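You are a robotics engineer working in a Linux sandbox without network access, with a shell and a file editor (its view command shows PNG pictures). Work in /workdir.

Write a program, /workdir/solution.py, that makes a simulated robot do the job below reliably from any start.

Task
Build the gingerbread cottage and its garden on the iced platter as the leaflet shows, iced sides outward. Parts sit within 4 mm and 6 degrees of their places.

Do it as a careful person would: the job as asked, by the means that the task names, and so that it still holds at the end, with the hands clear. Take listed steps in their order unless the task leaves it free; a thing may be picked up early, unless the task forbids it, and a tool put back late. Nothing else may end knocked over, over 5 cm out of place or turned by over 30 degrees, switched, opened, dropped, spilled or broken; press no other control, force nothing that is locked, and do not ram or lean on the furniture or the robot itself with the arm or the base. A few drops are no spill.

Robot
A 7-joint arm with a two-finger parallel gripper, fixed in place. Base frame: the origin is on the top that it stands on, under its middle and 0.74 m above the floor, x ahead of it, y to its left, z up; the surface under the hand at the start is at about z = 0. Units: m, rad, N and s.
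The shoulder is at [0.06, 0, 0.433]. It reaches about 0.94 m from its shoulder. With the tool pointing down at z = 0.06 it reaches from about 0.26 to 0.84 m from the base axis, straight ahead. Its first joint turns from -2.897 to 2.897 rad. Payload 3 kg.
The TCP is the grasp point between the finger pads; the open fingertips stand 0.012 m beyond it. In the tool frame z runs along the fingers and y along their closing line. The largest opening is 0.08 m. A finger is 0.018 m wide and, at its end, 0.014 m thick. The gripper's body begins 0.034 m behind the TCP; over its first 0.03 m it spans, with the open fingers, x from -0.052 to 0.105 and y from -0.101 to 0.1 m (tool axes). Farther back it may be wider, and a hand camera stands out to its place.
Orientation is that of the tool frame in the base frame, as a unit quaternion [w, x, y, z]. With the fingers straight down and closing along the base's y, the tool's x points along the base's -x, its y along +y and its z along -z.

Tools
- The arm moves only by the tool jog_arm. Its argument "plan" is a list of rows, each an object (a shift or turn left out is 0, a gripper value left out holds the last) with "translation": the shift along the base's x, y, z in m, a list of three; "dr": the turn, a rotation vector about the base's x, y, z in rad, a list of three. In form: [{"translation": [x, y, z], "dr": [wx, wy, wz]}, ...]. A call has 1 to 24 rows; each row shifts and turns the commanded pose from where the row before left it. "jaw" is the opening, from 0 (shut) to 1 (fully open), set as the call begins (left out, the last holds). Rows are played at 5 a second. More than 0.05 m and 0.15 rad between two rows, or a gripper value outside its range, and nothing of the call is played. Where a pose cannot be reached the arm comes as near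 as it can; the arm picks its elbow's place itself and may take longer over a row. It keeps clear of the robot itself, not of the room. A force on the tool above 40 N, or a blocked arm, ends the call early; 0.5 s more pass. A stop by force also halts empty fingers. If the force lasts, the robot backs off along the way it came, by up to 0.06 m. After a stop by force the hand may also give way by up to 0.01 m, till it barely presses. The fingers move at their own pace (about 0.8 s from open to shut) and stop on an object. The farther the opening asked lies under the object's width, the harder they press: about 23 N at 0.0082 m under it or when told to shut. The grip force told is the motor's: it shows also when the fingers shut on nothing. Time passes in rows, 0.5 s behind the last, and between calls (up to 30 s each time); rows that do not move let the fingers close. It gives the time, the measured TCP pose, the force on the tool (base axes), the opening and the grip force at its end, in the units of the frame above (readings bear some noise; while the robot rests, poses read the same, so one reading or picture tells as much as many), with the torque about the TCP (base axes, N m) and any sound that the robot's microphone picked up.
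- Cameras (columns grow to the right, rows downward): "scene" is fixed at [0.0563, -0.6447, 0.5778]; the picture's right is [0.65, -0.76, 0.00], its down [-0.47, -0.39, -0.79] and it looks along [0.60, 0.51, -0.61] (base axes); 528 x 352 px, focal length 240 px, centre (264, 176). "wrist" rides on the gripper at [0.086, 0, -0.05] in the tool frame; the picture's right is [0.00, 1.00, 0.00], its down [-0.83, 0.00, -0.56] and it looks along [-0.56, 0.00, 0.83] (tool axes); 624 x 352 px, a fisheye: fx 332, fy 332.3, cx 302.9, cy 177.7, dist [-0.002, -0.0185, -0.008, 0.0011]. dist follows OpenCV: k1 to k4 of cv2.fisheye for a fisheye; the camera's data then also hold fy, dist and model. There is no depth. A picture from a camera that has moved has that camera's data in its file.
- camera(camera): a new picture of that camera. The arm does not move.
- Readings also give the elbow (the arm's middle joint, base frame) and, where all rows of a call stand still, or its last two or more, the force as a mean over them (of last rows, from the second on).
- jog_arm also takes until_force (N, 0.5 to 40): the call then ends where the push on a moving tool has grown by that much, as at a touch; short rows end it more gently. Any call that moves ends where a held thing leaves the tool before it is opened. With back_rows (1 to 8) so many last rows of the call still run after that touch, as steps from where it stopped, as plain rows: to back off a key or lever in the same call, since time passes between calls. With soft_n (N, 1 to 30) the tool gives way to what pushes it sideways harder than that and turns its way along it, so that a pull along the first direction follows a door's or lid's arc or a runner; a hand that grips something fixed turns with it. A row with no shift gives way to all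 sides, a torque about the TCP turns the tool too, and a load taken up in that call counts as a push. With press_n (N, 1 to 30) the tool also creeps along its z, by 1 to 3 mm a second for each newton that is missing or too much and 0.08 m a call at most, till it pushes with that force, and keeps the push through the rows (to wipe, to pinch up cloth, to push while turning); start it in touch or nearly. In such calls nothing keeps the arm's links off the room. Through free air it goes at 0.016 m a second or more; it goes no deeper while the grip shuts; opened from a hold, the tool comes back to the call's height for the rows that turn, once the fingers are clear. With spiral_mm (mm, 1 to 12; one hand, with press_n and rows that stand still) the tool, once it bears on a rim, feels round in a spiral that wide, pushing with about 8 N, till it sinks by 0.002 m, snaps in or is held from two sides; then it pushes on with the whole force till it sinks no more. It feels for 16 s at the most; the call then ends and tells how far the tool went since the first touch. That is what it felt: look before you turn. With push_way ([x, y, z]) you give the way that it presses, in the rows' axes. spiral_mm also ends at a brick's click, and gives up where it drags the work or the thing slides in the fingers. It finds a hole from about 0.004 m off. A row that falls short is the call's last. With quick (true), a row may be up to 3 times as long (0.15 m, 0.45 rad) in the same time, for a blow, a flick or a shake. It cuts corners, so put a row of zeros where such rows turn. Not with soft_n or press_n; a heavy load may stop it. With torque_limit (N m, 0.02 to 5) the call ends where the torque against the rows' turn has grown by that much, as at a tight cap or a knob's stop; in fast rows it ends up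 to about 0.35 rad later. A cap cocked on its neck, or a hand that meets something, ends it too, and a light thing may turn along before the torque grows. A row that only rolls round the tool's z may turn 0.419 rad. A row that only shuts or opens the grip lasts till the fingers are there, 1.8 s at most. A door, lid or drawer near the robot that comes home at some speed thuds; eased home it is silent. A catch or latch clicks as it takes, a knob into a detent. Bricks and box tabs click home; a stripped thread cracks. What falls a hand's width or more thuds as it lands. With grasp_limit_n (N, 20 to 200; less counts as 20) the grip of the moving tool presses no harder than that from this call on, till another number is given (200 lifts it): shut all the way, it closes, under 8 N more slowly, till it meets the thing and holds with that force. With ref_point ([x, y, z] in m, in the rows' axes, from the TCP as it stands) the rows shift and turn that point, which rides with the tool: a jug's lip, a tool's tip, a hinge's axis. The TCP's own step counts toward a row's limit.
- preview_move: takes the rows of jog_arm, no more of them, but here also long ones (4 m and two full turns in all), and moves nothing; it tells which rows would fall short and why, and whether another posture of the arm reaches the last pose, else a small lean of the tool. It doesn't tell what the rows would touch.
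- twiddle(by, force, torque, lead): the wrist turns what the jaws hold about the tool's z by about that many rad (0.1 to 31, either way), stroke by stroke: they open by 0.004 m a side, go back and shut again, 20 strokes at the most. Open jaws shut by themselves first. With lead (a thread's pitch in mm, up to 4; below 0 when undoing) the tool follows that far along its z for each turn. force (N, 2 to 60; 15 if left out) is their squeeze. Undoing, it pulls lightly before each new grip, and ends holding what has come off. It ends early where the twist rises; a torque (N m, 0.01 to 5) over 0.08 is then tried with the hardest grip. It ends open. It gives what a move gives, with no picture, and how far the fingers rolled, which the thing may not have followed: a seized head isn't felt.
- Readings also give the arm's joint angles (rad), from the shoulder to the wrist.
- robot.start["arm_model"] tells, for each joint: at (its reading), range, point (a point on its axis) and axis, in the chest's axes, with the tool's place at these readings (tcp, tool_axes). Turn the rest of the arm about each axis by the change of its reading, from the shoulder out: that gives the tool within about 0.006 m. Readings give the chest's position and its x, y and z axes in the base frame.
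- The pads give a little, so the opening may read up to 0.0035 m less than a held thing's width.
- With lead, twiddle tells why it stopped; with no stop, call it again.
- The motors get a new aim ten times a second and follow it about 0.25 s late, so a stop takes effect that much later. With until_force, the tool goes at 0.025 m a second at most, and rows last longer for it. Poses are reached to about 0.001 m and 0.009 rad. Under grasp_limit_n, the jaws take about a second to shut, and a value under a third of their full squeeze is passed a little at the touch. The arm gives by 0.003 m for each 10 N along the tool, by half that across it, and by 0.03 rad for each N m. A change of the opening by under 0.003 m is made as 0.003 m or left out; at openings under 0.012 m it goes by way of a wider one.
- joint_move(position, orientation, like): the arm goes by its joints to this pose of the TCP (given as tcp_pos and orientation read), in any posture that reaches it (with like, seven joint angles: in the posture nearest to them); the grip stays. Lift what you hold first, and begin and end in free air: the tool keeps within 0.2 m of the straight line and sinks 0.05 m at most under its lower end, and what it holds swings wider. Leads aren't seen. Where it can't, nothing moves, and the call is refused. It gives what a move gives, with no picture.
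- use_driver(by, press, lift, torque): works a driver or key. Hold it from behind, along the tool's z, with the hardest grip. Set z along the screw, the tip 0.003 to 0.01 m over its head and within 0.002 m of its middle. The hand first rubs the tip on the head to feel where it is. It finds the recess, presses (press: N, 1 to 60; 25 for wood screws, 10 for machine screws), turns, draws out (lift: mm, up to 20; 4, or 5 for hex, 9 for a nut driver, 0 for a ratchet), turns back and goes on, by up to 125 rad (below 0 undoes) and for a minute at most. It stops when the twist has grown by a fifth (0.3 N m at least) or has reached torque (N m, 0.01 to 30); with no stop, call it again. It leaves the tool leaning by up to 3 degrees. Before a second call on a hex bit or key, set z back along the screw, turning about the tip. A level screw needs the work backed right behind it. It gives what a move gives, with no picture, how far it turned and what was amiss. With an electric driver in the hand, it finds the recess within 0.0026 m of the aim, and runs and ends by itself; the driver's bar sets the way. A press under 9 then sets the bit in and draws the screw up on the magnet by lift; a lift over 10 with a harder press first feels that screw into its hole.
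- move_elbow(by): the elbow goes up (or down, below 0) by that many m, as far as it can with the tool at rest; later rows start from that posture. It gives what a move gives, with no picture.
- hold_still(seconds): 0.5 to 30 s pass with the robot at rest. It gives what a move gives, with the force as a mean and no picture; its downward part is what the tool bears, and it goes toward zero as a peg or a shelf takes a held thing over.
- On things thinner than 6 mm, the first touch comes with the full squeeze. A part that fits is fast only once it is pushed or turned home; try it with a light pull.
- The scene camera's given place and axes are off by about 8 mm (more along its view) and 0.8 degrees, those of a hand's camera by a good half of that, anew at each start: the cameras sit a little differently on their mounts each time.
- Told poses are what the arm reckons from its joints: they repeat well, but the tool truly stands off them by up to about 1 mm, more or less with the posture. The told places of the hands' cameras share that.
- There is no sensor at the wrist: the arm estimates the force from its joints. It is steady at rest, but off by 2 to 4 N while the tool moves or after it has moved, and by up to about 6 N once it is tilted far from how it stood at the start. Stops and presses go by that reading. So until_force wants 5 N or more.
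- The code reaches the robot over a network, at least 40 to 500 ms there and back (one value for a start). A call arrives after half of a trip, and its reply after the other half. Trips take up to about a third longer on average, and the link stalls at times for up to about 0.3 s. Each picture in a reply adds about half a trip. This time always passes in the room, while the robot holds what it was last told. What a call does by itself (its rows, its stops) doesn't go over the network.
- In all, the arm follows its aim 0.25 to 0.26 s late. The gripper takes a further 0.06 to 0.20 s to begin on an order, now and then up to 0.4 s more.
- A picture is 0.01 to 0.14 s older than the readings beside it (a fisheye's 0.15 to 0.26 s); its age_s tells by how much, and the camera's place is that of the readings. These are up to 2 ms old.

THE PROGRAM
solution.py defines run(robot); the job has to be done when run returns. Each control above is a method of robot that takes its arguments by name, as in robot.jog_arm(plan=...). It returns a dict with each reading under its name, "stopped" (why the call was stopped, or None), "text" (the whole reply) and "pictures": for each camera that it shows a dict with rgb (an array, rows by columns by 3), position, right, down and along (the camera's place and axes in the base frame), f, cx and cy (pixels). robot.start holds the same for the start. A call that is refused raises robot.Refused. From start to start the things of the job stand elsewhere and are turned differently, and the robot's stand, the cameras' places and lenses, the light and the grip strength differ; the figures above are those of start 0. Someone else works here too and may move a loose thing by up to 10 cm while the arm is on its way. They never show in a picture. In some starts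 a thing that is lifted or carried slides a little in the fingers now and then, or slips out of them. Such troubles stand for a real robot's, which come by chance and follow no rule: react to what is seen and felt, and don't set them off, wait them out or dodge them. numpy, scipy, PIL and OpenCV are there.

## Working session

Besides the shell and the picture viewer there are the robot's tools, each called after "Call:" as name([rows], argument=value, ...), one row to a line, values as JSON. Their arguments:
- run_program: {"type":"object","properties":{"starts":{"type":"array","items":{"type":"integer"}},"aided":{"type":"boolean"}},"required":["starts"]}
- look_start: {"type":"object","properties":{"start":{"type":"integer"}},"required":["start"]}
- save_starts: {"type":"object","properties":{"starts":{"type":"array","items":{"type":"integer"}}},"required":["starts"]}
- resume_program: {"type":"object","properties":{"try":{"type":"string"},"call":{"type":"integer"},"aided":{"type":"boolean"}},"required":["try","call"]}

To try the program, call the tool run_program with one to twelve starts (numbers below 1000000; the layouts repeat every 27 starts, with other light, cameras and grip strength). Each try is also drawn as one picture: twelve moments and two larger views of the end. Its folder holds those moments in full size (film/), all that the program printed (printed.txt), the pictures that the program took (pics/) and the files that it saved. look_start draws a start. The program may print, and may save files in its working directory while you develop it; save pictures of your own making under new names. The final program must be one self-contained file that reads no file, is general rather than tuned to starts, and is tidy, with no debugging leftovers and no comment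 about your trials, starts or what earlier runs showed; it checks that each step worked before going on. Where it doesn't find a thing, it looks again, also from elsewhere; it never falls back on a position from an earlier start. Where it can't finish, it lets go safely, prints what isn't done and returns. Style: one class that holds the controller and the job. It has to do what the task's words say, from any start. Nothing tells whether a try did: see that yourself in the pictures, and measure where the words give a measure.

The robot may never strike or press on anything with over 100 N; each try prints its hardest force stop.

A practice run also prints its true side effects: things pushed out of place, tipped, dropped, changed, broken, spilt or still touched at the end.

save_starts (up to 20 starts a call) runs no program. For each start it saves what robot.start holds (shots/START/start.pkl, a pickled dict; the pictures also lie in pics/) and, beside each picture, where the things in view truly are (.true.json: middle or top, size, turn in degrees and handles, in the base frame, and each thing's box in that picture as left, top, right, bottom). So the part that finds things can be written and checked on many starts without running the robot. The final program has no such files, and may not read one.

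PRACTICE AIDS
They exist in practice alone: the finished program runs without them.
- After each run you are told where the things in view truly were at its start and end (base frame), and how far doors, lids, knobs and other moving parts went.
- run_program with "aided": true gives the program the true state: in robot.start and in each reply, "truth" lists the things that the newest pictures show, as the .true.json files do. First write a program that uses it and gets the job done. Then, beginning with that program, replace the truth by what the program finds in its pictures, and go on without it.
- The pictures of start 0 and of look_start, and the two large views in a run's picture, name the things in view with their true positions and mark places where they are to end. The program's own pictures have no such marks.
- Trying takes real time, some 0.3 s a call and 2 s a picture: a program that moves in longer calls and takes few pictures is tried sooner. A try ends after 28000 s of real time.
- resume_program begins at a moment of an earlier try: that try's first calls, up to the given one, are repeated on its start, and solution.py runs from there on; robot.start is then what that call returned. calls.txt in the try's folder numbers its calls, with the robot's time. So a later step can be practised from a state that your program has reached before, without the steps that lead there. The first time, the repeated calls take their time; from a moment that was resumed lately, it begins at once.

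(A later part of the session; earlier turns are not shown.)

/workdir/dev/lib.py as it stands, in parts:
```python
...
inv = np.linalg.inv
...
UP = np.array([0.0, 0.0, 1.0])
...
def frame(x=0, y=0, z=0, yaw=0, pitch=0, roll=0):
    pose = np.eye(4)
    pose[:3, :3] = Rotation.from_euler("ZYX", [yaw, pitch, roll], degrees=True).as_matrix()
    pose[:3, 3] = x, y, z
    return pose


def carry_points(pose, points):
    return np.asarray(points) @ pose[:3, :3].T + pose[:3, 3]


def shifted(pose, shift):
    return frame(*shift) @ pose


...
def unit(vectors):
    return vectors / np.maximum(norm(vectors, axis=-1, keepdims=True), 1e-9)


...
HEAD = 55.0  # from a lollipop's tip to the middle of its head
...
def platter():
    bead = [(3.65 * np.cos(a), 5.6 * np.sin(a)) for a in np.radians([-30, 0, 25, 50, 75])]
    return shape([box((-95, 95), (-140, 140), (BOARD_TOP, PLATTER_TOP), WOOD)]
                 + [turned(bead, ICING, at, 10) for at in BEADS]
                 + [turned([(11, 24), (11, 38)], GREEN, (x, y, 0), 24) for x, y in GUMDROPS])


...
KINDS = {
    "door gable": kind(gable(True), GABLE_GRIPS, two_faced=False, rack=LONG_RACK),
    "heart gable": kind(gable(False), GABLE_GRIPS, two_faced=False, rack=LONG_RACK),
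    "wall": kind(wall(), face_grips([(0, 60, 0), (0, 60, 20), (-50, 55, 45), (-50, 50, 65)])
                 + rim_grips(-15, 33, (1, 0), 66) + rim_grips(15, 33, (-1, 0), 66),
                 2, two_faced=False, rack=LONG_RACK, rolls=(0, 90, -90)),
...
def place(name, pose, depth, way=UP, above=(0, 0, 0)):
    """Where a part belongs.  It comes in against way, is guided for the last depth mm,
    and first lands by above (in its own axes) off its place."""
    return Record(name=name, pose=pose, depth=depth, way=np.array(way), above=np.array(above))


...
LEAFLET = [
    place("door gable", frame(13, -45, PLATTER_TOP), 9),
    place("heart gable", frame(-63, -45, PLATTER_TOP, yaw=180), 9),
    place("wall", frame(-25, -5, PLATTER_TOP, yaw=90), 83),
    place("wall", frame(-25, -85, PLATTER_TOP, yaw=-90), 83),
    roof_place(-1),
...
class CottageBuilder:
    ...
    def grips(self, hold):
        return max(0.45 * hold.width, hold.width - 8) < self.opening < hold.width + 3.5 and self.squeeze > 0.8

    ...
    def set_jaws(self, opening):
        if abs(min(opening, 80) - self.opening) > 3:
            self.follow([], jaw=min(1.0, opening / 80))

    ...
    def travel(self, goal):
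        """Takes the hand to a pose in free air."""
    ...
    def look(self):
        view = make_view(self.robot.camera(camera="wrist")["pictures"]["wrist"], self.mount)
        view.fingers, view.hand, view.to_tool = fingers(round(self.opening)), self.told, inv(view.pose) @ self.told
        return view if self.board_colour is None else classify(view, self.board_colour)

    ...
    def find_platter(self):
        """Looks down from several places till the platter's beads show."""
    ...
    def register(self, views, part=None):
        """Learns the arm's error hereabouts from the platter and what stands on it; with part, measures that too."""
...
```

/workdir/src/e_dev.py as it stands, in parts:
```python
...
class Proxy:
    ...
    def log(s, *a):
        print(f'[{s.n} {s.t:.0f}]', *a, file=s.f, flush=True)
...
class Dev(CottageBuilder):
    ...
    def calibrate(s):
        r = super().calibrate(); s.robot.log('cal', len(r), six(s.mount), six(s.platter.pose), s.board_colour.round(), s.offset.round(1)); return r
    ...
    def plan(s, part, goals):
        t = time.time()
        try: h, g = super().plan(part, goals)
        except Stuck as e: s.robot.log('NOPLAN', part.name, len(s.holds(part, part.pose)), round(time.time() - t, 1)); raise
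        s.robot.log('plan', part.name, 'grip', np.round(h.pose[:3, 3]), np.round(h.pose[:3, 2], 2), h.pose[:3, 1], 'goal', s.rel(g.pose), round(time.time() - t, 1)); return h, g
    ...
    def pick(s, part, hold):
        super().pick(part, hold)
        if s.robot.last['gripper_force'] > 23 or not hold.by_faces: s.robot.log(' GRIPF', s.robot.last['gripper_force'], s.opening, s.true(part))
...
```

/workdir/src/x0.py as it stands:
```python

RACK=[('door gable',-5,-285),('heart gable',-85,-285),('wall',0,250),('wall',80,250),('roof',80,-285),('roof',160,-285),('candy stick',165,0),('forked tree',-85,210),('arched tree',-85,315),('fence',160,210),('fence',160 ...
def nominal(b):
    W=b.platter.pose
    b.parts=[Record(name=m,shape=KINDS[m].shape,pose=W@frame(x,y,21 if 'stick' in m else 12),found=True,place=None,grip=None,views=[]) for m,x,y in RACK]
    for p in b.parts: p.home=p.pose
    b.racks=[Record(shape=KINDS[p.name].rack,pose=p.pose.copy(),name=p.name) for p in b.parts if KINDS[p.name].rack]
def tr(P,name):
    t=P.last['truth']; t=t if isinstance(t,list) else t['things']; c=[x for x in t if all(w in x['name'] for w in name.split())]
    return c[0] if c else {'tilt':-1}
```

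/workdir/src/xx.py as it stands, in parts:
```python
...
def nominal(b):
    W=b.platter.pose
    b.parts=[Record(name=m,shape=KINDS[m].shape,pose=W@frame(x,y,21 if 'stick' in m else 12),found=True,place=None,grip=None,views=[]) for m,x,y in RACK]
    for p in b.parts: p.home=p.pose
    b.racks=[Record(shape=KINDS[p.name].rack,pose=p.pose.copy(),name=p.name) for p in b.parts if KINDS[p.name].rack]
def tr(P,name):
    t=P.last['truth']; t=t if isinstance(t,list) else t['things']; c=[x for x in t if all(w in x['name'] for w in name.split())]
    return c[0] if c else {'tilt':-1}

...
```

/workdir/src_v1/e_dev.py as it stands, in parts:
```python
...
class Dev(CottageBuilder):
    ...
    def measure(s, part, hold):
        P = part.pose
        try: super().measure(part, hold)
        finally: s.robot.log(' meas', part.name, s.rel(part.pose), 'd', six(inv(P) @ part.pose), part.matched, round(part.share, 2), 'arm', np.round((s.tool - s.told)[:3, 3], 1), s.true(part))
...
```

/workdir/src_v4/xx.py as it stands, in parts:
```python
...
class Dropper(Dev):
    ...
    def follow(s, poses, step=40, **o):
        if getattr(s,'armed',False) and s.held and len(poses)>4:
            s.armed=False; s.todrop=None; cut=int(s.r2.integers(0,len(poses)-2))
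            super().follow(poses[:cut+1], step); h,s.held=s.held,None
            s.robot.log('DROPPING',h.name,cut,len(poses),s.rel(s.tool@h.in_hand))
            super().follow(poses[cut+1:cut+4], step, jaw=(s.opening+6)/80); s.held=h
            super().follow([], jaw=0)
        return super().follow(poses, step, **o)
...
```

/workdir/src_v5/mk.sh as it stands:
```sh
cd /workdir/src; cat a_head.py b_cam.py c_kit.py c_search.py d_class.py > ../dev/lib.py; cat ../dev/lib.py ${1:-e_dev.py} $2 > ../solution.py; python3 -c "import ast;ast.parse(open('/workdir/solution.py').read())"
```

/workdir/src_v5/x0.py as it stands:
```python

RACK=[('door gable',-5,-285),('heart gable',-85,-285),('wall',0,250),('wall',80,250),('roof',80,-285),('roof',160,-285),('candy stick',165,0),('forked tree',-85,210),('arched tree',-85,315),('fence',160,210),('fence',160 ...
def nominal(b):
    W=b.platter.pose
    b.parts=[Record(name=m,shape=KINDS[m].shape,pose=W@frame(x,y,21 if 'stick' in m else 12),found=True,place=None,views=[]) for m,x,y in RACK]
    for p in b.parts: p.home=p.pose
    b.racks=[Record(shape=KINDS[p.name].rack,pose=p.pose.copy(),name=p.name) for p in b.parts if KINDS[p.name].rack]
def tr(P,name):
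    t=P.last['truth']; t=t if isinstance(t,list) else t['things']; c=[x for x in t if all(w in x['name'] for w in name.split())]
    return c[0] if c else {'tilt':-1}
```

```bash
cd /workdir; cp -r src src_v6; cat > src/x10.py <<'EOF'

def run(robot):
    np.set_printoptions(suppress=True, linewidth=200); P = Proxy(robot); b = Dev(P)
    b.find_platter(); b.calibrate(); nominal(b); rng=np.random.default_rng(int(abs(b.mount[0,3])*1e4)); t0=time.time()
    for k in ('yellow lollipop','pink lollipop'): KINDS[k].grips=KINDS[k].grips[:2]
    fails=0; k=11; W=b.platter.pose; part=b.parts[k]; G=W@LEAFLET[11].pose
    def T():
        t=tr(P,part.name); return t['tilt']
    def Y():
        t=tr(P,part.name); return round((t['yaw']-np.degrees(np.arctan2(W[1,0],W[0,0]))+45)%90-45)
    def insert():
        goals=[place(part.name,G@frame(yaw=y),14) for y in (0,180)]
        hold,goal=b.plan(part,goals); b.measure(part,hold); b.pick(part,hold); o0=b.opening
        tool=lambda h: shifted(goal.pose,UP*h)@inv(part.in_hand)
        b.travel(tool(25)); b.register([b.look()]); b.follow([tool(17)],5); b.follow([tool(2)],2,until_force=10)
        b.follow([tool(-1.5)],1); b.held=None; b.follow([],jaw=(o0+2.8)/80); b.follow([])
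        b.follow([],jaw=26/80); part.pose=b.tool@part.in_hand; b.follow([b.tool@frame(z=-35)],8)
        b.measure(part,hold); P.log('INSERT',T(),Y()); part.views=[]
        return hold,goal.pose@hold.pose
    def push(start,end,R,step):
        """head goes from start to end (xy in G frame)"""
        d=unit(end-start); Rl=inv(G)@R; k=int(abs(d[1])>abs(d[0])); n=np.eye(2)[k]*np.sign(d[k])
        if k: b.set_jaws(0.5); off=-n*22+[7,0]
        else: b.set_jaws(34); off=n*(b.opening/2-3.3)
        def at(xy,z=0):
            M=Rl.copy(); M[:3,3]=np.r_[xy+off,HEAD+5+z]; return G@M
        b.travel(at(start-5*d,32)); b.follow([at(start-5*d)],8); b.follow([at(start-1.5*d)],2)
        r=[T()]
        if step<1:
            b.follow([at(end-4*d)],1); r.append(T())
        b.follow([at(end)],step); r.append(T()); e=(inv(G)@b.tool)[:2,3]-off-end
        b.follow([at(end-3*d)],.5); r.append(T()); b.follow([at(end-6*d),at(end-6*d,32)],5); r.append(T())
        return 'xy'[k],round(e@d,1),r
    def head(): return carry_points(inv(G)@part.pose,HEAD*UP)[:2]
    hold,R=insert()
    while time.time()-t0<1200 and fails<4 and P.n<1250:
        try:
            h=head(); y0=Y()
            if abs(y0)>10 or T()>25:
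                hold,R=insert(); continue
            if T()<7:
                a=np.radians(rng.choice([0,90,90,180,270,270])+rng.normal(0,12)); push(h,8*np.array([np.cos(a),np.sin(a)]),R,2); H=None
            else:
                H=float(rng.choice([2,2.8,3.6,4.4])); res=push(h,-unit(h)*H,R,.4)
            b.set_jaws(20); b.measure(part,hold); part.views=[]
            if H: P.log('TRIAL',H,*res,'| from',h.round(1),y0,'to',head().round(1),Y(),'OK' if T()<6 else '')
        except (Stuck,Dropped) as e:
            P.log('TROUBLE',repr(e)); fails+=1
            if b.held or not part.found: break
EOF
cat src/x0.py src/x10.py > src/xx.py; sh src/mk.sh e_dev.py xx.py
```

```text
(no output)
```

Call:
run_program(starts=[0,2,9], aided=true)

```text
start 0: the program ran to its end; ended at 864 s after 444 calls; force stops 0; side effects: none; picture: runs/036_start0/film.png
truly, at the start (base frame, m): gingerbread door gable middle [0.515, -0.05, 0.071], turned 90.0 degrees; gingerbread heart gable middle [0.435, -0.05, 0.071], turned 90.0 degrees; gingerbread wall middle [0.52, 0.485, 0.045], turned 90.0 degrees; gingerbread wall middle [0.6, 0.485, 0.045], turned 90.0 degrees; gingerbread roof middle [0.6, -0.05, 0.053], turned 90.0 degrees; gingerbread roof middle [0.68, -0.05, 0.053], turned 90.0 degrees; striped candy stick middle [0.685, 0.235, 0.027], turned 179.0 degrees; forked gingerbread tree middle [0.435, 0.445, 0.056], turned 90.0 degrees; arched gingerbread tree middle [0.435, 0.55, 0.056], turned 90.0 degrees; gingerbread fence middle [0.68, 0.445, 0.031], turned 90.0 degrees; gingerbread fence middle [0.68, 0.55, 0.031], turned 90.0 degrees; yellow flower lollipop middle [0.52, 0.595, 0.046], turned 90.0 degrees; pink flower lollipop middle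 [0.6, 0.595, 0.046], turned 90.0 degrees; gingerbread cottage leaflet middle [0.251, 0.218, 0.133], turned 85.0 degrees; iced platter middle [0.52, 0.235, 0.025], turned 90.0 degrees; green pastry board middle [0.56, 0.235, 0.014], turned 90.0 degrees
truly, at the end (base frame, m): gingerbread door gable middle [0.515, -0.05, 0.071], turned 90.0 degrees; gingerbread heart gable middle [0.435, -0.05, 0.071], turned 90.0 degrees; gingerbread wall middle [0.52, 0.485, 0.045], turned 90.0 degrees; gingerbread wall middle [0.6, 0.485, 0.045], turned 90.0 degrees; gingerbread roof middle [0.6, -0.05, 0.053], turned 90.0 degrees; gingerbread roof middle [0.68, -0.05, 0.053], turned 90.0 degrees; striped candy stick middle [0.685, 0.235, 0.027], turned 180.0 degrees; forked gingerbread tree middle [0.435, 0.445, 0.056], turned 90.0 degrees; arched gingerbread tree middle [0.435, 0.55, 0.056], turned 90.0 degrees; gingerbread fence middle [0.68, 0.445, 0.031], turned 90.0 degrees; gingerbread fence middle [0.68, 0.55, 0.031], turned 90.0 degrees; yellow flower lollipop middle [0.575, 0.31, 0.058], turned 92.0 degrees; iced platter middle [0.52, 0.235, 0.025], turned 90.0 degrees; green pastry board middle [0.56, 0.235, 0.014], turned 90.0 degrees; gingerbread cottage leaflet middle [0.251, 0.218, 0.133], turned 85.0 degrees

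start 2: the program ran to its end; ended at 900 s after 462 calls; force stops 0; side effects: none; picture: runs/036_start2/film.png
truly, at the start (base frame, m): gingerbread door gable middle [0.515, -0.1, 0.071], turned 90.0 degrees; gingerbread heart gable middle [0.435, -0.1, 0.071], turned 90.0 degrees; gingerbread wall middle [0.52, 0.435, 0.045], turned 90.0 degrees; gingerbread wall middle [0.6, 0.435, 0.045], turned 90.0 degrees; gingerbread roof middle [0.6, -0.1, 0.053], turned 90.0 degrees; gingerbread roof middle [0.68, -0.1, 0.053], turned 90.0 degrees; striped candy stick middle [0.685, 0.185, 0.027], turned 179.0 degrees; forked gingerbread tree middle [0.435, 0.395, 0.056], turned 90.0 degrees; arched gingerbread tree middle [0.435, 0.5, 0.056], turned 90.0 degrees; gingerbread fence middle [0.68, 0.395, 0.031], turned 90.0 degrees; gingerbread fence middle [0.68, 0.5, 0.031], turned 90.0 degrees; yellow flower lollipop middle [0.52, 0.545, 0.046], turned 90.0 degrees; pink flower lollipop middle [0.6, 0.545, 0.046], turned 90.0 degrees; iced platter middle [0.52, 0.185, 0.025], turned 90.0 degrees; gingerbread cottage leaflet middle [0.252, 0.15, 0.133], turned 93.0 degrees; green pastry board middle [0.56, 0.185, 0.014], turned 90.0 degrees
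truly, at the end (base frame, m): gingerbread door gable middle [0.515, -0.1, 0.071], turned 90.0 degrees; gingerbread heart gable middle [0.435, -0.1, 0.071], turned 90.0 degrees; gingerbread wall middle [0.52, 0.435, 0.045], turned 90.0 degrees; gingerbread wall middle [0.6, 0.435, 0.045], turned 90.0 degrees; gingerbread roof middle [0.6, -0.1, 0.053], turned 90.0 degrees; gingerbread roof middle [0.68, -0.1, 0.053], turned 90.0 degrees; striped candy stick middle [0.685, 0.185, 0.027], turned 180.0 degrees; forked gingerbread tree middle [0.435, 0.395, 0.056], turned 90.0 degrees; arched gingerbread tree middle [0.435, 0.5, 0.056], turned 90.0 degrees; gingerbread fence middle [0.68, 0.395, 0.031], turned 90.0 degrees; gingerbread fence middle [0.68, 0.5, 0.031], turned 90.0 degrees; yellow flower lollipop middle [0.579, 0.265, 0.058], turned 89.0 degrees; green pastry board middle [0.56, 0.185, 0.014], turned 90.0 degrees; iced platter middle [0.52, 0.185, 0.025], turned 90.0 degrees; gingerbread cottage leaflet middle [0.252, 0.15, 0.133], turned 93.0 degrees

start 9: the program ran to its end; ended at 173 s after 100 calls; force stops 0; side effects: none; picture: runs/036_start9/film.png
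truly, at the start (base frame, m): gingerbread door gable middle [0.465, 0.0, 0.071], turned 90.0 degrees; gingerbread heart gable middle [0.385, 0.0, 0.071], turned 90.0 degrees; gingerbread wall middle [0.47, 0.535, 0.045], turned 90.0 degrees; gingerbread wall middle [0.55, 0.535, 0.045], turned 90.0 degrees; gingerbread roof middle [0.55, 0.0, 0.053], turned 90.0 degrees; gingerbread roof middle [0.63, 0.0, 0.053], turned 90.0 degrees; striped candy stick middle [0.635, 0.285, 0.027], turned 179.0 degrees; forked gingerbread tree middle [0.385, 0.495, 0.056], turned 90.0 degrees; arched gingerbread tree middle [0.385, 0.6, 0.056], turned 90.0 degrees; gingerbread fence middle [0.63, 0.495, 0.031], turned 90.0 degrees; gingerbread fence middle [0.63, 0.6, 0.031], turned 90.0 degrees; iced platter middle [0.47, 0.285, 0.025], turned 90.0 degrees; green pastry board middle [0.51, 0.285, 0.014], turned 90.0 degrees
truly, at the end (base frame, m): gingerbread door gable middle [0.465, 0.0, 0.071], turned 90.0 degrees; gingerbread heart gable middle [0.385, 0.0, 0.071], turned 90.0 degrees; gingerbread wall middle [0.47, 0.535, 0.045], turned 90.0 degrees; gingerbread wall middle [0.55, 0.535, 0.045], turned 90.0 degrees; gingerbread roof middle [0.55, 0.0, 0.053], turned 90.0 degrees; gingerbread roof middle [0.63, 0.0, 0.053], turned 90.0 degrees; striped candy stick middle [0.635, 0.285, 0.027], turned 179.0 degrees; forked gingerbread tree middle [0.385, 0.495, 0.056], turned 90.0 degrees; gingerbread fence middle [0.63, 0.495, 0.031], turned 90.0 degrees; yellow flower lollipop middle [0.534, 0.364, 0.058], turned 96.0 degrees; iced platter middle [0.47, 0.285, 0.025], turned 90.0 degrees; green pastry board middle [0.51, 0.285, 0.014], turned 90.0 degrees; gingerbread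 cottage leaflet middle [0.225, 0.223, 0.133], turned 91.0 degrees
```

```bash
cd /workdir; for s in 0 2 9; do grep -E "TRIAL|INSERT|TROUBLE|STOP" runs/036_start$s/log.txt | cut -c1-150; echo; done
```

```text
[49 94] INSERT 1 0
[74 142] TRIAL 2.8 y 0.2 [9, 10, 10, 10, 10] | from [2.2 6.9] 0 to [ 7.5 -2.7] 5 
[87 167] TRIAL 3.6 x -0.4 [9, 10, 10, 10, 10] | from [ 7.5 -2.7] 5 to [-4.2 -6.3] 5 
[100 192] TRIAL 2.8 y -0.2 [10, 10, 10, 10, 10] | from [-4.2 -6.3] 5 to [-8.6  1.2] 11 
[123 231] INSERT 2 0
[148 280] TRIAL 4.4 y 0.1 [10, 10, 10, 10, 10] | from [-1.3  7.7] 0 to [-7.  -3.8] 8 
[161 304] TRIAL 4.4 x -0.4 [10, 9, 10, 10, 10] | from [-7.  -3.8] 8 to [ 4.6 -6.3] -1 
[174 330] TRIAL 2.0 y -0.4 [10, 10, 10, 10, 10] | from [ 4.6 -6.3] -1 to [7.8 1.4] -2 
[187 355] TRIAL 4.4 x 1.0 [9, 10, 10, 10, 10] | from [7.8 1.4] -2 to [-6.1  6. ] -2 
[200 381] TRIAL 4.4 x 0.7 [10, 10, 10, 10, 10] | from [-6.1  6. ] -2 to [5.7 6.1] 3 
[213 409] TRIAL 4.4 y 0.2 [10, 10, 10, 10, 10] | from [5.7 6.1] 3 to [ 7.3 -3. ] 4 
[226 435] TRIAL 4.4 x 0.0 [9, 10, 10, 10, 10] | from [ 7.3 -3. ] 4 to [-6.1 -5.8] 4 
[239 461] TRIAL 2.0 x 0.3 [10, 10, 9, 9, 9] | from [-6.1 -5.8] 4 to [ 2.5 -7.2] -1 
[252 486] TRIAL 2.8 y -1.3 [9, 10, 10, 10, 10] | from [ 2.5 -7.2] -1 to [7.9 1.3] -3 
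[265 511] TRIAL 2.0 x -0.0 [9, 4, 9, 9, 9] | from [7.9 1.3] -3 to [-3.1  7.3] -2 
[278 538] TRIAL 4.4 y 0.2 [9, 11, 10, 10, 10] | from [-3.1  7.3] -2 to [-7.4 -3.5] -10 
[291 564] TRIAL 3.6 x -0.4 [10, 10, 10, 10, 10] | from [-7.4 -3.5] -10 to [ 3.9 -7.4] -11 
[314 602] INSERT 10 1
[327 628] TRIAL 2.8 y 0.3 [10, 10, 10, 10, 10] | from [ 0.5 -7.9] 1 to [7.5 3.1] 0 
[340 654] TRIAL 4.4 x -1.0 [10, 10, 10, 10, 10] | from [7.5 3.1] 0 to [-4.2  7. ] -4 
[353 681] TRIAL 2.0 y -0.8 [10, 10, 11, 11, 11] | from [-4.2  7. ] -4 to [-8.9 -0.4] -10 
[366 706] TRIAL 2.0 x -0.7 [10, 4, 9, 9, 9] | from [-8.9 -0.4] -10 to [2.5 7.4] 1 
[379 733] TRIAL 3.6 y 0.7 [9, 10, 10, 10, 10] | from [2.5 7.4] 1 to [ 7.  -3.4] 3 
[392 759] TRIAL 4.4 x 0.4 [10, 10, 10, 10, 10] | from [ 7.  -3.4] 3 to [-6.2 -6.4] 4 
[405 786] TRIAL 2.8 y 0.4 [10, 10, 11, 11, 11] | from [-6.2 -6.4] 4 to [-8.7  1.2] 9 
[418 811] TRIAL 2.8 x -0.3 [10, 1, 10, 10, 10] | from [-8.7  1.2] 9 to [ 7.6 -2.4] 0 
[431 837] TRIAL 3.6 x 0.1 [9, 10, 10, 10, 10] | from [ 7.6 -2.4] 0 to [-4.9 -6.3] 2 
[444 864] TRIAL 4.4 y -0.0 [10, 10, 11, 11, 11] | from [-4.9 -6.3] 2 to [-8.8  0. ] 2 

[47 84] INSERT 1 0
[72 130] TRIAL 2.0 y 0.6 [10, 13, 14, 14, 14] | from [-1.7 -7.3] 0 to [-11.3  -1. ] 5 
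[87 159] TRIAL 4.4 x 1.0 [13, 0, 13, 13, 13] | from [-11.3  -1. ] 5 to [10.4  2. ] 1 
[100 184] TRIAL 3.6 x 0.9 [13, 11, 10, 10, 10] | from [10.4  2. ] 1 to [-5.  7.] -3 
[113 210] TRIAL 2.0 y -0.3 [10, 13, 14, 14, 14] | from [-5.  7.] -3 to [-11.8   1.8] -7 
[126 235] TRIAL 2.0 x -0.1 [13, 3, 2, 2, 2] | from [-11.8   1.8] -7 to [ 2.9 -0.2] 0 OK
[151 282] TRIAL 2.0 y -0.0 [10, 13, 13, 13, 13] | from [ 5.  -5.9] 0 to [10.9  0.3] -3 
[164 307] TRIAL 2.0 x -0.4 [12, 4, 10, 10, 10] | from [10.9  0.3] -3 to [-2.2  8. ] -2 
[177 333] TRIAL 4.4 y 0.4 [10, 14, 14, 14, 14] | from [-2.2  8. ] -2 to [-11.7   1.8] -8 
[190 359] TRIAL 2.0 x -0.9 [13, 3, 2, 2, 2] | from [-11.7   1.8] -8 to [2.7 0.5] 0 OK
[215 407] TRIAL 3.6 x 0.2 [12, 11, 10, 10, 10] | from [-9.5 -4.8] 1 to [ 3.3 -7.5] -3 
[228 433] TRIAL 2.8 y 0.1 [10, 14, 13, 13, 13] | from [ 3.3 -7.5] -3 to [10.2  2.6] -6 
[241 458] TRIAL 2.8 x -0.1 [13, 10, 10, 10, 10] | from [10.2  2.6] -6 to [-2.9  8.3] -7 
[254 484] TRIAL 2.8 y -1.3 [10, 14, 13, 13, 13] | from [-2.9  8.3] -7 to [-10.2   1.1] -9 
[267 510] TRIAL 4.4 x 0.2 [11, 10, 11, 11, 11] | from [-10.2   1.1] -9 to [ 6.4 -6.3] -4 
[280 536] TRIAL 4.4 x 0.2 [11, 11, 10, 10, 10] | from [ 6.4 -6.3] -4 to [-3.8 -7. ] 2 
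[293 562] TRIAL 4.4 y -0.1 [10, 14, 14, 14, 14] | from [-3.8 -7. ] 2 to [-11.4  -1.3] 8 
[306 588] TRIAL 2.0 x 0.5 [12, 6, 10, 10, 10] | from [-11.4  -1.3] 8 to [ 3.7 -7.2] -2 
[319 614] TRIAL 3.6 y -0.5 [10, 14, 13, 13, 13] | from [ 3.7 -7.2] -2 to [10.   3.2] -3 
[332 640] TRIAL 4.4 x 0.5 [13, 11, 10, 10, 10] | from [10.   3.2] -3 to [-5.   7.1] -7 
[345 666] TRIAL 2.0 y 0.0 [10, 14, 13, 13, 13] | from [-5.   7.1] -7 to [-11.4   0.2] -9 
[358 691] TRIAL 2.0 x 0.2 [13, 3, 10, 10, 10] | from [-11.4   0.2] -9 to [ 3.3 -7.7] -2 
[371 717] TRIAL 2.8 y -1.2 [10, 14, 13, 13, 13] | from [ 3.3 -7.7] -2 to [10.7  1.5] -5 
[384 743] TRIAL 3.6 x -0.3 [13, 2, 13, 13, 13] | from [10.7  1.5] -5 to [-10.6  -0.9] 1 
[397 770] TRIAL 3.6 x 0.6 [12, 11, 10, 10, 10] | from [-10.6  -0.9] 1 to [ 5.4 -6.6] -5 
[410 796] TRIAL 4.4 y 0.1 [10, 13, 13, 13, 13] | from [ 5.4 -6.6] -5 to [9.8 3.6] -7 
[423 822] TRIAL 2.0 x 0.1 [12, 10, 10, 10, 10] | from [9.8 3.6] -7 to [-3.   8.2] -9 
[436 848] TRIAL 4.4 y -0.8 [10, 13, 13, 14, 14] | from [-3.   8.2] -9 to [-11.5   0.6] -8 
[449 874] TRIAL 4.4 x 0.3 [12, 10, 11, 11, 11] | from [-11.5   0.6] -8 to [6.7 6.1] 4 
[462 900] TRIAL 2.0 x -0.8 [11, 10, 10, 10, 10] | from [6.7 6.1] 4 to [-1.5  8.9] -1 

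[49 83] INSERT 0 1
[74 126] TRIAL 2.8 x 0.8 [13, 3, 10, 10, 10] | from [11.3  1.9] 0 to [-4.3  7.3] -3 
[87 149] TRIAL 2.0 y -0.3 [10, 13, 14, 14, 14] | from [-4.3  7.3] -3 to [-10.8   2.5] -8 
[100 173] TROUBLE Stuck('the yellow lollipop is not where it was')
```

```bash
cd /workdir; ls runs | tail -14; ls runs/034_start*/ | head -12; for d in runs/034_start*; do grep -E "TRIAL" $d/log.txt | cut -d']' -f2 | cut -c1-110; done | sort | head -120
```

```text
033_start115
033_start122
033_start130
034_start108
034_start112
034_start115
034_start117
035_start108
035_start112
035_start115
035_start130
036_start0
036_start2
036_start9
runs/034_start108/:
calls.pkl
calls.txt
film
film.png
log.txt
pics
printed.txt
solution.py

runs/034_start112/:
calls.pkl
 TRIAL 1.5 0.4 0.6 1.5 | 0.1 -0.5 -0.4 | 5.8 | 1 3 3 3 | 4.6 5.0 -0.0
 TRIAL 1.5 0.4 0.6 2.8 | 0.1 0.1 -0.0 | 7.0 | 1 10 10 10 | 9.5 9.0 -1.0
 TRIAL 1.5 0.4 0.6 2.8 | 0.6 -0.6 0.2 | 7.0 | 2 10 10 10 | 9.3 -9.0 -1.0
 TRIAL 1.5 0.4 0.6 20.0 | 0.2 0.0 0.1 | 5.6 | 1 12 12 12 | 11.7 -5.0 -11.0
 TRIAL 1.5 0.4 1.3 1.5 | 0.5 -0.1 -0.1 | 6.1 | 2 3 3 3 3 | 2.9 3.0 1.0
 TRIAL 1.5 0.4 1.3 2.8 | -0.2 0.3 0.1 | 6.8 | 1 2 2 2 2 | 2.2 2.0 0.0
 TRIAL 1.5 0.4 1.3 2.8 | 0.4 -0.3 -0.3 | 6.8 | 1 2 2 2 2 | 1.7 1.0 1.0
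 TRIAL 1.5 0.4 1.3 2.8 | 0.4 0.3 -1.0 | 7.0 | 1 1 1 1 | 0.0 -0.0 -0.0
 TRIAL 1.5 0.4 1.3 20.0 | 0.2 -0.0 -0.2 | 7.0 | 1 10 10 10 | 9.8 -8.0 -5.0
 TRIAL 1.5 0.4 1.3 20.0 | 0.2 0.0 -0.7 | 7.0 | 0 0 0 0 | 0.4 0.0 0.0
 TRIAL 1.5 1.0 0.6 1.5 | 0.2 -0.5 -0.8 | 5.9 | 4 10 10 10 | 12.5 12.0 -1.0
 TRIAL 1.5 1.0 0.6 2.8 | -0.0 0.4 -0.3 | 7.0 | 2 10 10 10 | 9.3 9.0 1.0
 TRIAL 1.5 1.0 0.6 2.8 | 0.5 0.5 -0.1 | 7.0 | 1 10 10 10 | 9.3 -9.0 -1.0
 TRIAL 1.5 1.0 0.6 20.0 | -0.0 -0.1 -0.2 | 5.9 | 2 11 11 11 | 11.9 -6.0 -10.0
 TRIAL 1.5 1.0 0.6 20.0 | 0.7 0.8 2.8 | 6.8 | 2 10 10 10 | 9.3 8.0 -5.0
 TRIAL 1.5 1.0 1.3 1.5 | 0.1 0.0 -0.0 | 7.0 | 2 10 10 10 | 9.8 10.0 0.0
 TRIAL 1.5 1.0 1.3 1.5 | 0.1 0.3 -0.4 | 5.6 | 2 11 11 11 | 9.8 10.0 -1.0
 TRIAL 1.5 1.0 1.3 1.5 | 0.1 0.6 0.0 | 5.9 | 1 11 11 11 | 9.6 10.0 -0.0
 TRIAL 1.5 1.0 1.3 1.5 | 0.2 -0.7 -0.2 | 5.9 | 1 0 0 0 | 0.6 1.0 0.0
 TRIAL 1.5 1.0 1.3 1.5 | 0.2 0.4 -0.7 | 6.8 | 2 10 10 10 | 9.9 10.0 0.0
 TRIAL 1.5 1.0 1.3 1.5 | 0.4 0.0 -0.4 | 5.9 | 1 2 2 2 2 | 1.7 2.0 0.0
 TRIAL 1.5 1.0 1.3 2.8 | -0.0 0.0 -0.4 | 5.9 | 1 10 10 10 | 8.6 -9.0 1.0
 TRIAL 1.5 1.0 1.3 2.8 | 0.2 0.2 -0.4 | 5.9 | 1 2 14 14 | 15.2 -4.0 -15.0
 TRIAL 1.5 1.0 1.3 20.0 | 0.0 0.1 -0.2 | 6.8 | 3 10 10 10 | 10.2 10.0 -0.0
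 TRIAL 2.5 0.4 0.6 1.5 | -0.2 0.4 0.1 | 6.4 | 3 10 10 10 | 9.9 10.0 -1.0
 TRIAL 2.5 0.4 0.6 20.0 | -0.1 -0.3 -0.1 | 7.0 | 2 3 3 3 | 2.7 3.0 0.0
 TRIAL 2.5 0.4 0.6 20.0 | -0.2 -0.1 -0.3 | 6.8 | 2 2 2 2 2 | 2.6 3.0 -0.0
 TRIAL 2.5 0.4 1.3 1.5 | 0.3 -0.1 0.2 | 6.8 | 2 10 10 10 | 9.5 10.0 -0.0
 TRIAL 2.5 0.4 1.3 1.5 | 0.3 0.1 0.3 | 7.0 | 2 10 10 10 | 9.9 10.0 0.0
 TRIAL 2.5 0.4 1.3 2.8 | -0.1 -0.1 -1.0 | 5.9 | 4 4 4 4 4 | 3.5 4.0 -0.0
 TRIAL 2.5 0.4 1.3 2.8 | -0.2 -0.2 -0.6 | 7.0 | 2 10 10 10 | 9.5 9.0 1.0
 TRIAL 2.5 0.4 1.3 2.8 | 0.3 -0.1 -0.2 | 6.8 | 3 10 10 10 | 9.7 10.0 -0.0
 TRIAL 2.5 0.4 1.3 2.8 | 0.3 -0.1 0.3 | 5.9 | 7 11 11 11 | 10.0 10.0 -1.0
 TRIAL 2.5 0.4 1.3 20.0 | -0.0 0.2 -0.6 | 5.7 | 2 10 10 10 | 11.0 10.0 5.0
 TRIAL 2.5 0.4 1.3 20.0 | 0.2 -0.4 -1.0 | 5.8 | 1 9 14 14 | 15.2 5.0 14.0
 TRIAL 2.5 0.4 1.3 20.0 | 0.3 -0.0 0.0 | 5.7 | 2 11 11 11 | 11.8 8.0 9.0
 TRIAL 2.5 1.0 0.6 1.5 | -0.0 0.5 0.0 | 7.0 | 2 3 3 3 3 | 2.8 3.0 0.0
 TRIAL 2.5 1.0 0.6 1.5 | -0.2 -0.9 0.2 | 6.8 | 4 10 10 10 | 9.7 10.0 -0.0
 TRIAL 2.5 1.0 0.6 1.5 | -0.2 0.5 0.2 | 7.0 | 5 10 10 10 | 9.9 10.0 -0.0
 TRIAL 2.5 1.0 0.6 1.5 | 0.2 -0.8 0.2 | 7.0 | 3 10 10 10 | 9.9 10.0 0.0
 TRIAL 2.5 1.0 0.6 2.8 | 0.0 -0.4 -0.1 | 5.6 | 3 10 10 10 | 12.0 12.0 -2.0
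 TRIAL 2.5 1.0 0.6 2.8 | 0.1 -0.1 -0.3 | 5.6 | 0 2 12 12 | 11.6 -4.0 -11.0
 TRIAL 2.5 1.0 0.6 2.8 | 0.1 -0.4 -0.5 | 7.0 | 2 2 2 2 | 2.6 3.0 0.0
 TRIAL 2.5 1.0 0.6 2.8 | 0.6 0.9 -0.1 | 5.6 | 2 2 2 2 2 | 2.1 2.0 -0.0
 TRIAL 2.5 1.0 0.6 20.0 | 0.0 0.0 -0.7 | 5.6 | 1 0 0 0 | 0.0 -0.0 0.0
 TRIAL 2.5 1.0 1.3 1.5 | -0.3 -0.5 -0.8 | 7.0 | 2 10 10 10 | 9.7 10.0 1.0
 TRIAL 2.5 1.0 1.3 1.5 | 0.1 0.3 -0.2 | 5.6 | 2 11 11 11 | 11.9 12.0 -0.0
 TRIAL 2.5 1.0 1.3 2.8 | 0.1 0.6 0.1 | 7.0 | 3 10 10 10 | 9.9 10.0 0.0
 TRIAL 2.5 1.0 1.3 20.0 | 0.2 -0.5 -1.1 | 5.9 | 1 12 12 12 | 11.7 -6.0 -10.0
 TRIAL 2.5 1.0 1.3 20.0 | 0.3 -0.4 -1.0 | 5.8 | 2 10 13 13 | 13.1 -5.0 -12.0
 TRIAL 2.5 1.0 1.3 20.0 | 0.3 -0.4 0.1 | 5.6 | 3 3 3 3 3 | 5.0 5.0 0.0
 TRIAL 3.5 0.4 0.6 1.5 | 0.4 -0.1 -0.2 | 5.9 | 4 4 4 4 | 2.8 3.0 -0.0
 TRIAL 3.5 0.4 0.6 1.5 | 0.8 0.1 3.3 | 5.2 | 3 11 11 11 | 11.9 12.0 0.0
 TRIAL 3.5 0.4 0.6 2.8 | -0.1 -0.1 0.1 | 6.8 | 2 10 10 10 | 9.6 10.0 -1.0
 TRIAL 3.5 0.4 0.6 2.8 | -0.5 -0.0 -0.6 | 7.0 | 0 2 10 10 | 10.2 -5.0 9.0
 TRIAL 3.5 0.4 0.6 2.8 | 0.0 0.1 -0.2 | 6.8 | 4 10 10 10 | 9.7 10.0 0.0
 TRIAL 3.5 0.4 0.6 2.8 | 0.0 0.3 0.1 | 6.8 | 3 10 10 10 | 9.9 10.0 -0.0
 TRIAL 3.5 0.4 0.6 2.8 | 0.2 0.2 0.3 | 5.7 | 6 6 6 6 | 5.1 5.0 -0.0
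 TRIAL 3.5 0.4 0.6 20.0 | -0.0 0.1 0.3 | 7.0 | 3 3 3 3 3 | 3.3 3.0 0.0
 TRIAL 3.5 0.4 1.3 1.5 | -0.1 0.0 0.2 | 6.8 | 5 10 10 10 | 10.0 10.0 -0.0
 TRIAL 3.5 0.4 1.3 1.5 | -0.3 -0.2 0.3 | 7.0 | 3 10 10 10 | 9.6 10.0 -1.0
 TRIAL 3.5 0.4 1.3 2.8 | -0.0 0.6 0.1 | 5.6 | 5 11 11 11 | 9.7 10.0 -1.0
 TRIAL 3.5 1.0 0.6 1.5 | 0.0 -0.8 -0.2 | 6.0 | 4 10 10 10 | 11.8 12.0 -1.0
 TRIAL 3.5 1.0 0.6 1.5 | 0.3 -0.8 0.3 | 7.0 | 4 10 10 10 | 9.8 10.0 1.0
 TRIAL 3.5 1.0 0.6 2.8 | -0.1 0.1 -0.5 | 6.8 | 5 5 5 5 5 | 5.6 6.0 0.0
 TRIAL 3.5 1.0 0.6 2.8 | 0.1 -0.8 -0.6 | 5.8 | 3 3 3 3 3 | 5.3 5.0 -1.0
 TRIAL 3.5 1.0 0.6 20.0 | -0.0 0.7 -0.4 | 7.0 | 2 10 10 10 | 9.6 8.0 6.0
 TRIAL 3.5 1.0 0.6 20.0 | -0.1 0.1 0.1 | 5.9 | 3 10 10 10 | 11.3 11.0 2.0
 TRIAL 3.5 1.0 0.6 20.0 | 0.1 0.9 -0.1 | 6.5 | 4 4 4 4 | 4.0 4.0 -0.0
 TRIAL 3.5 1.0 1.3 1.5 | -0.3 0.3 -0.3 | 5.7 | 9 11 11 11 | 10.1 10.0 -1.0
 TRIAL 3.5 1.0 1.3 2.8 | 0.0 -0.4 -0.4 | 7.0 | 4 10 10 10 | 9.7 10.0 -1.0
 TRIAL 3.5 1.0 1.3 2.8 | 0.5 0.4 -0.0 | 5.6 | 5 11 11 11 | 9.5 10.0 0.0
```

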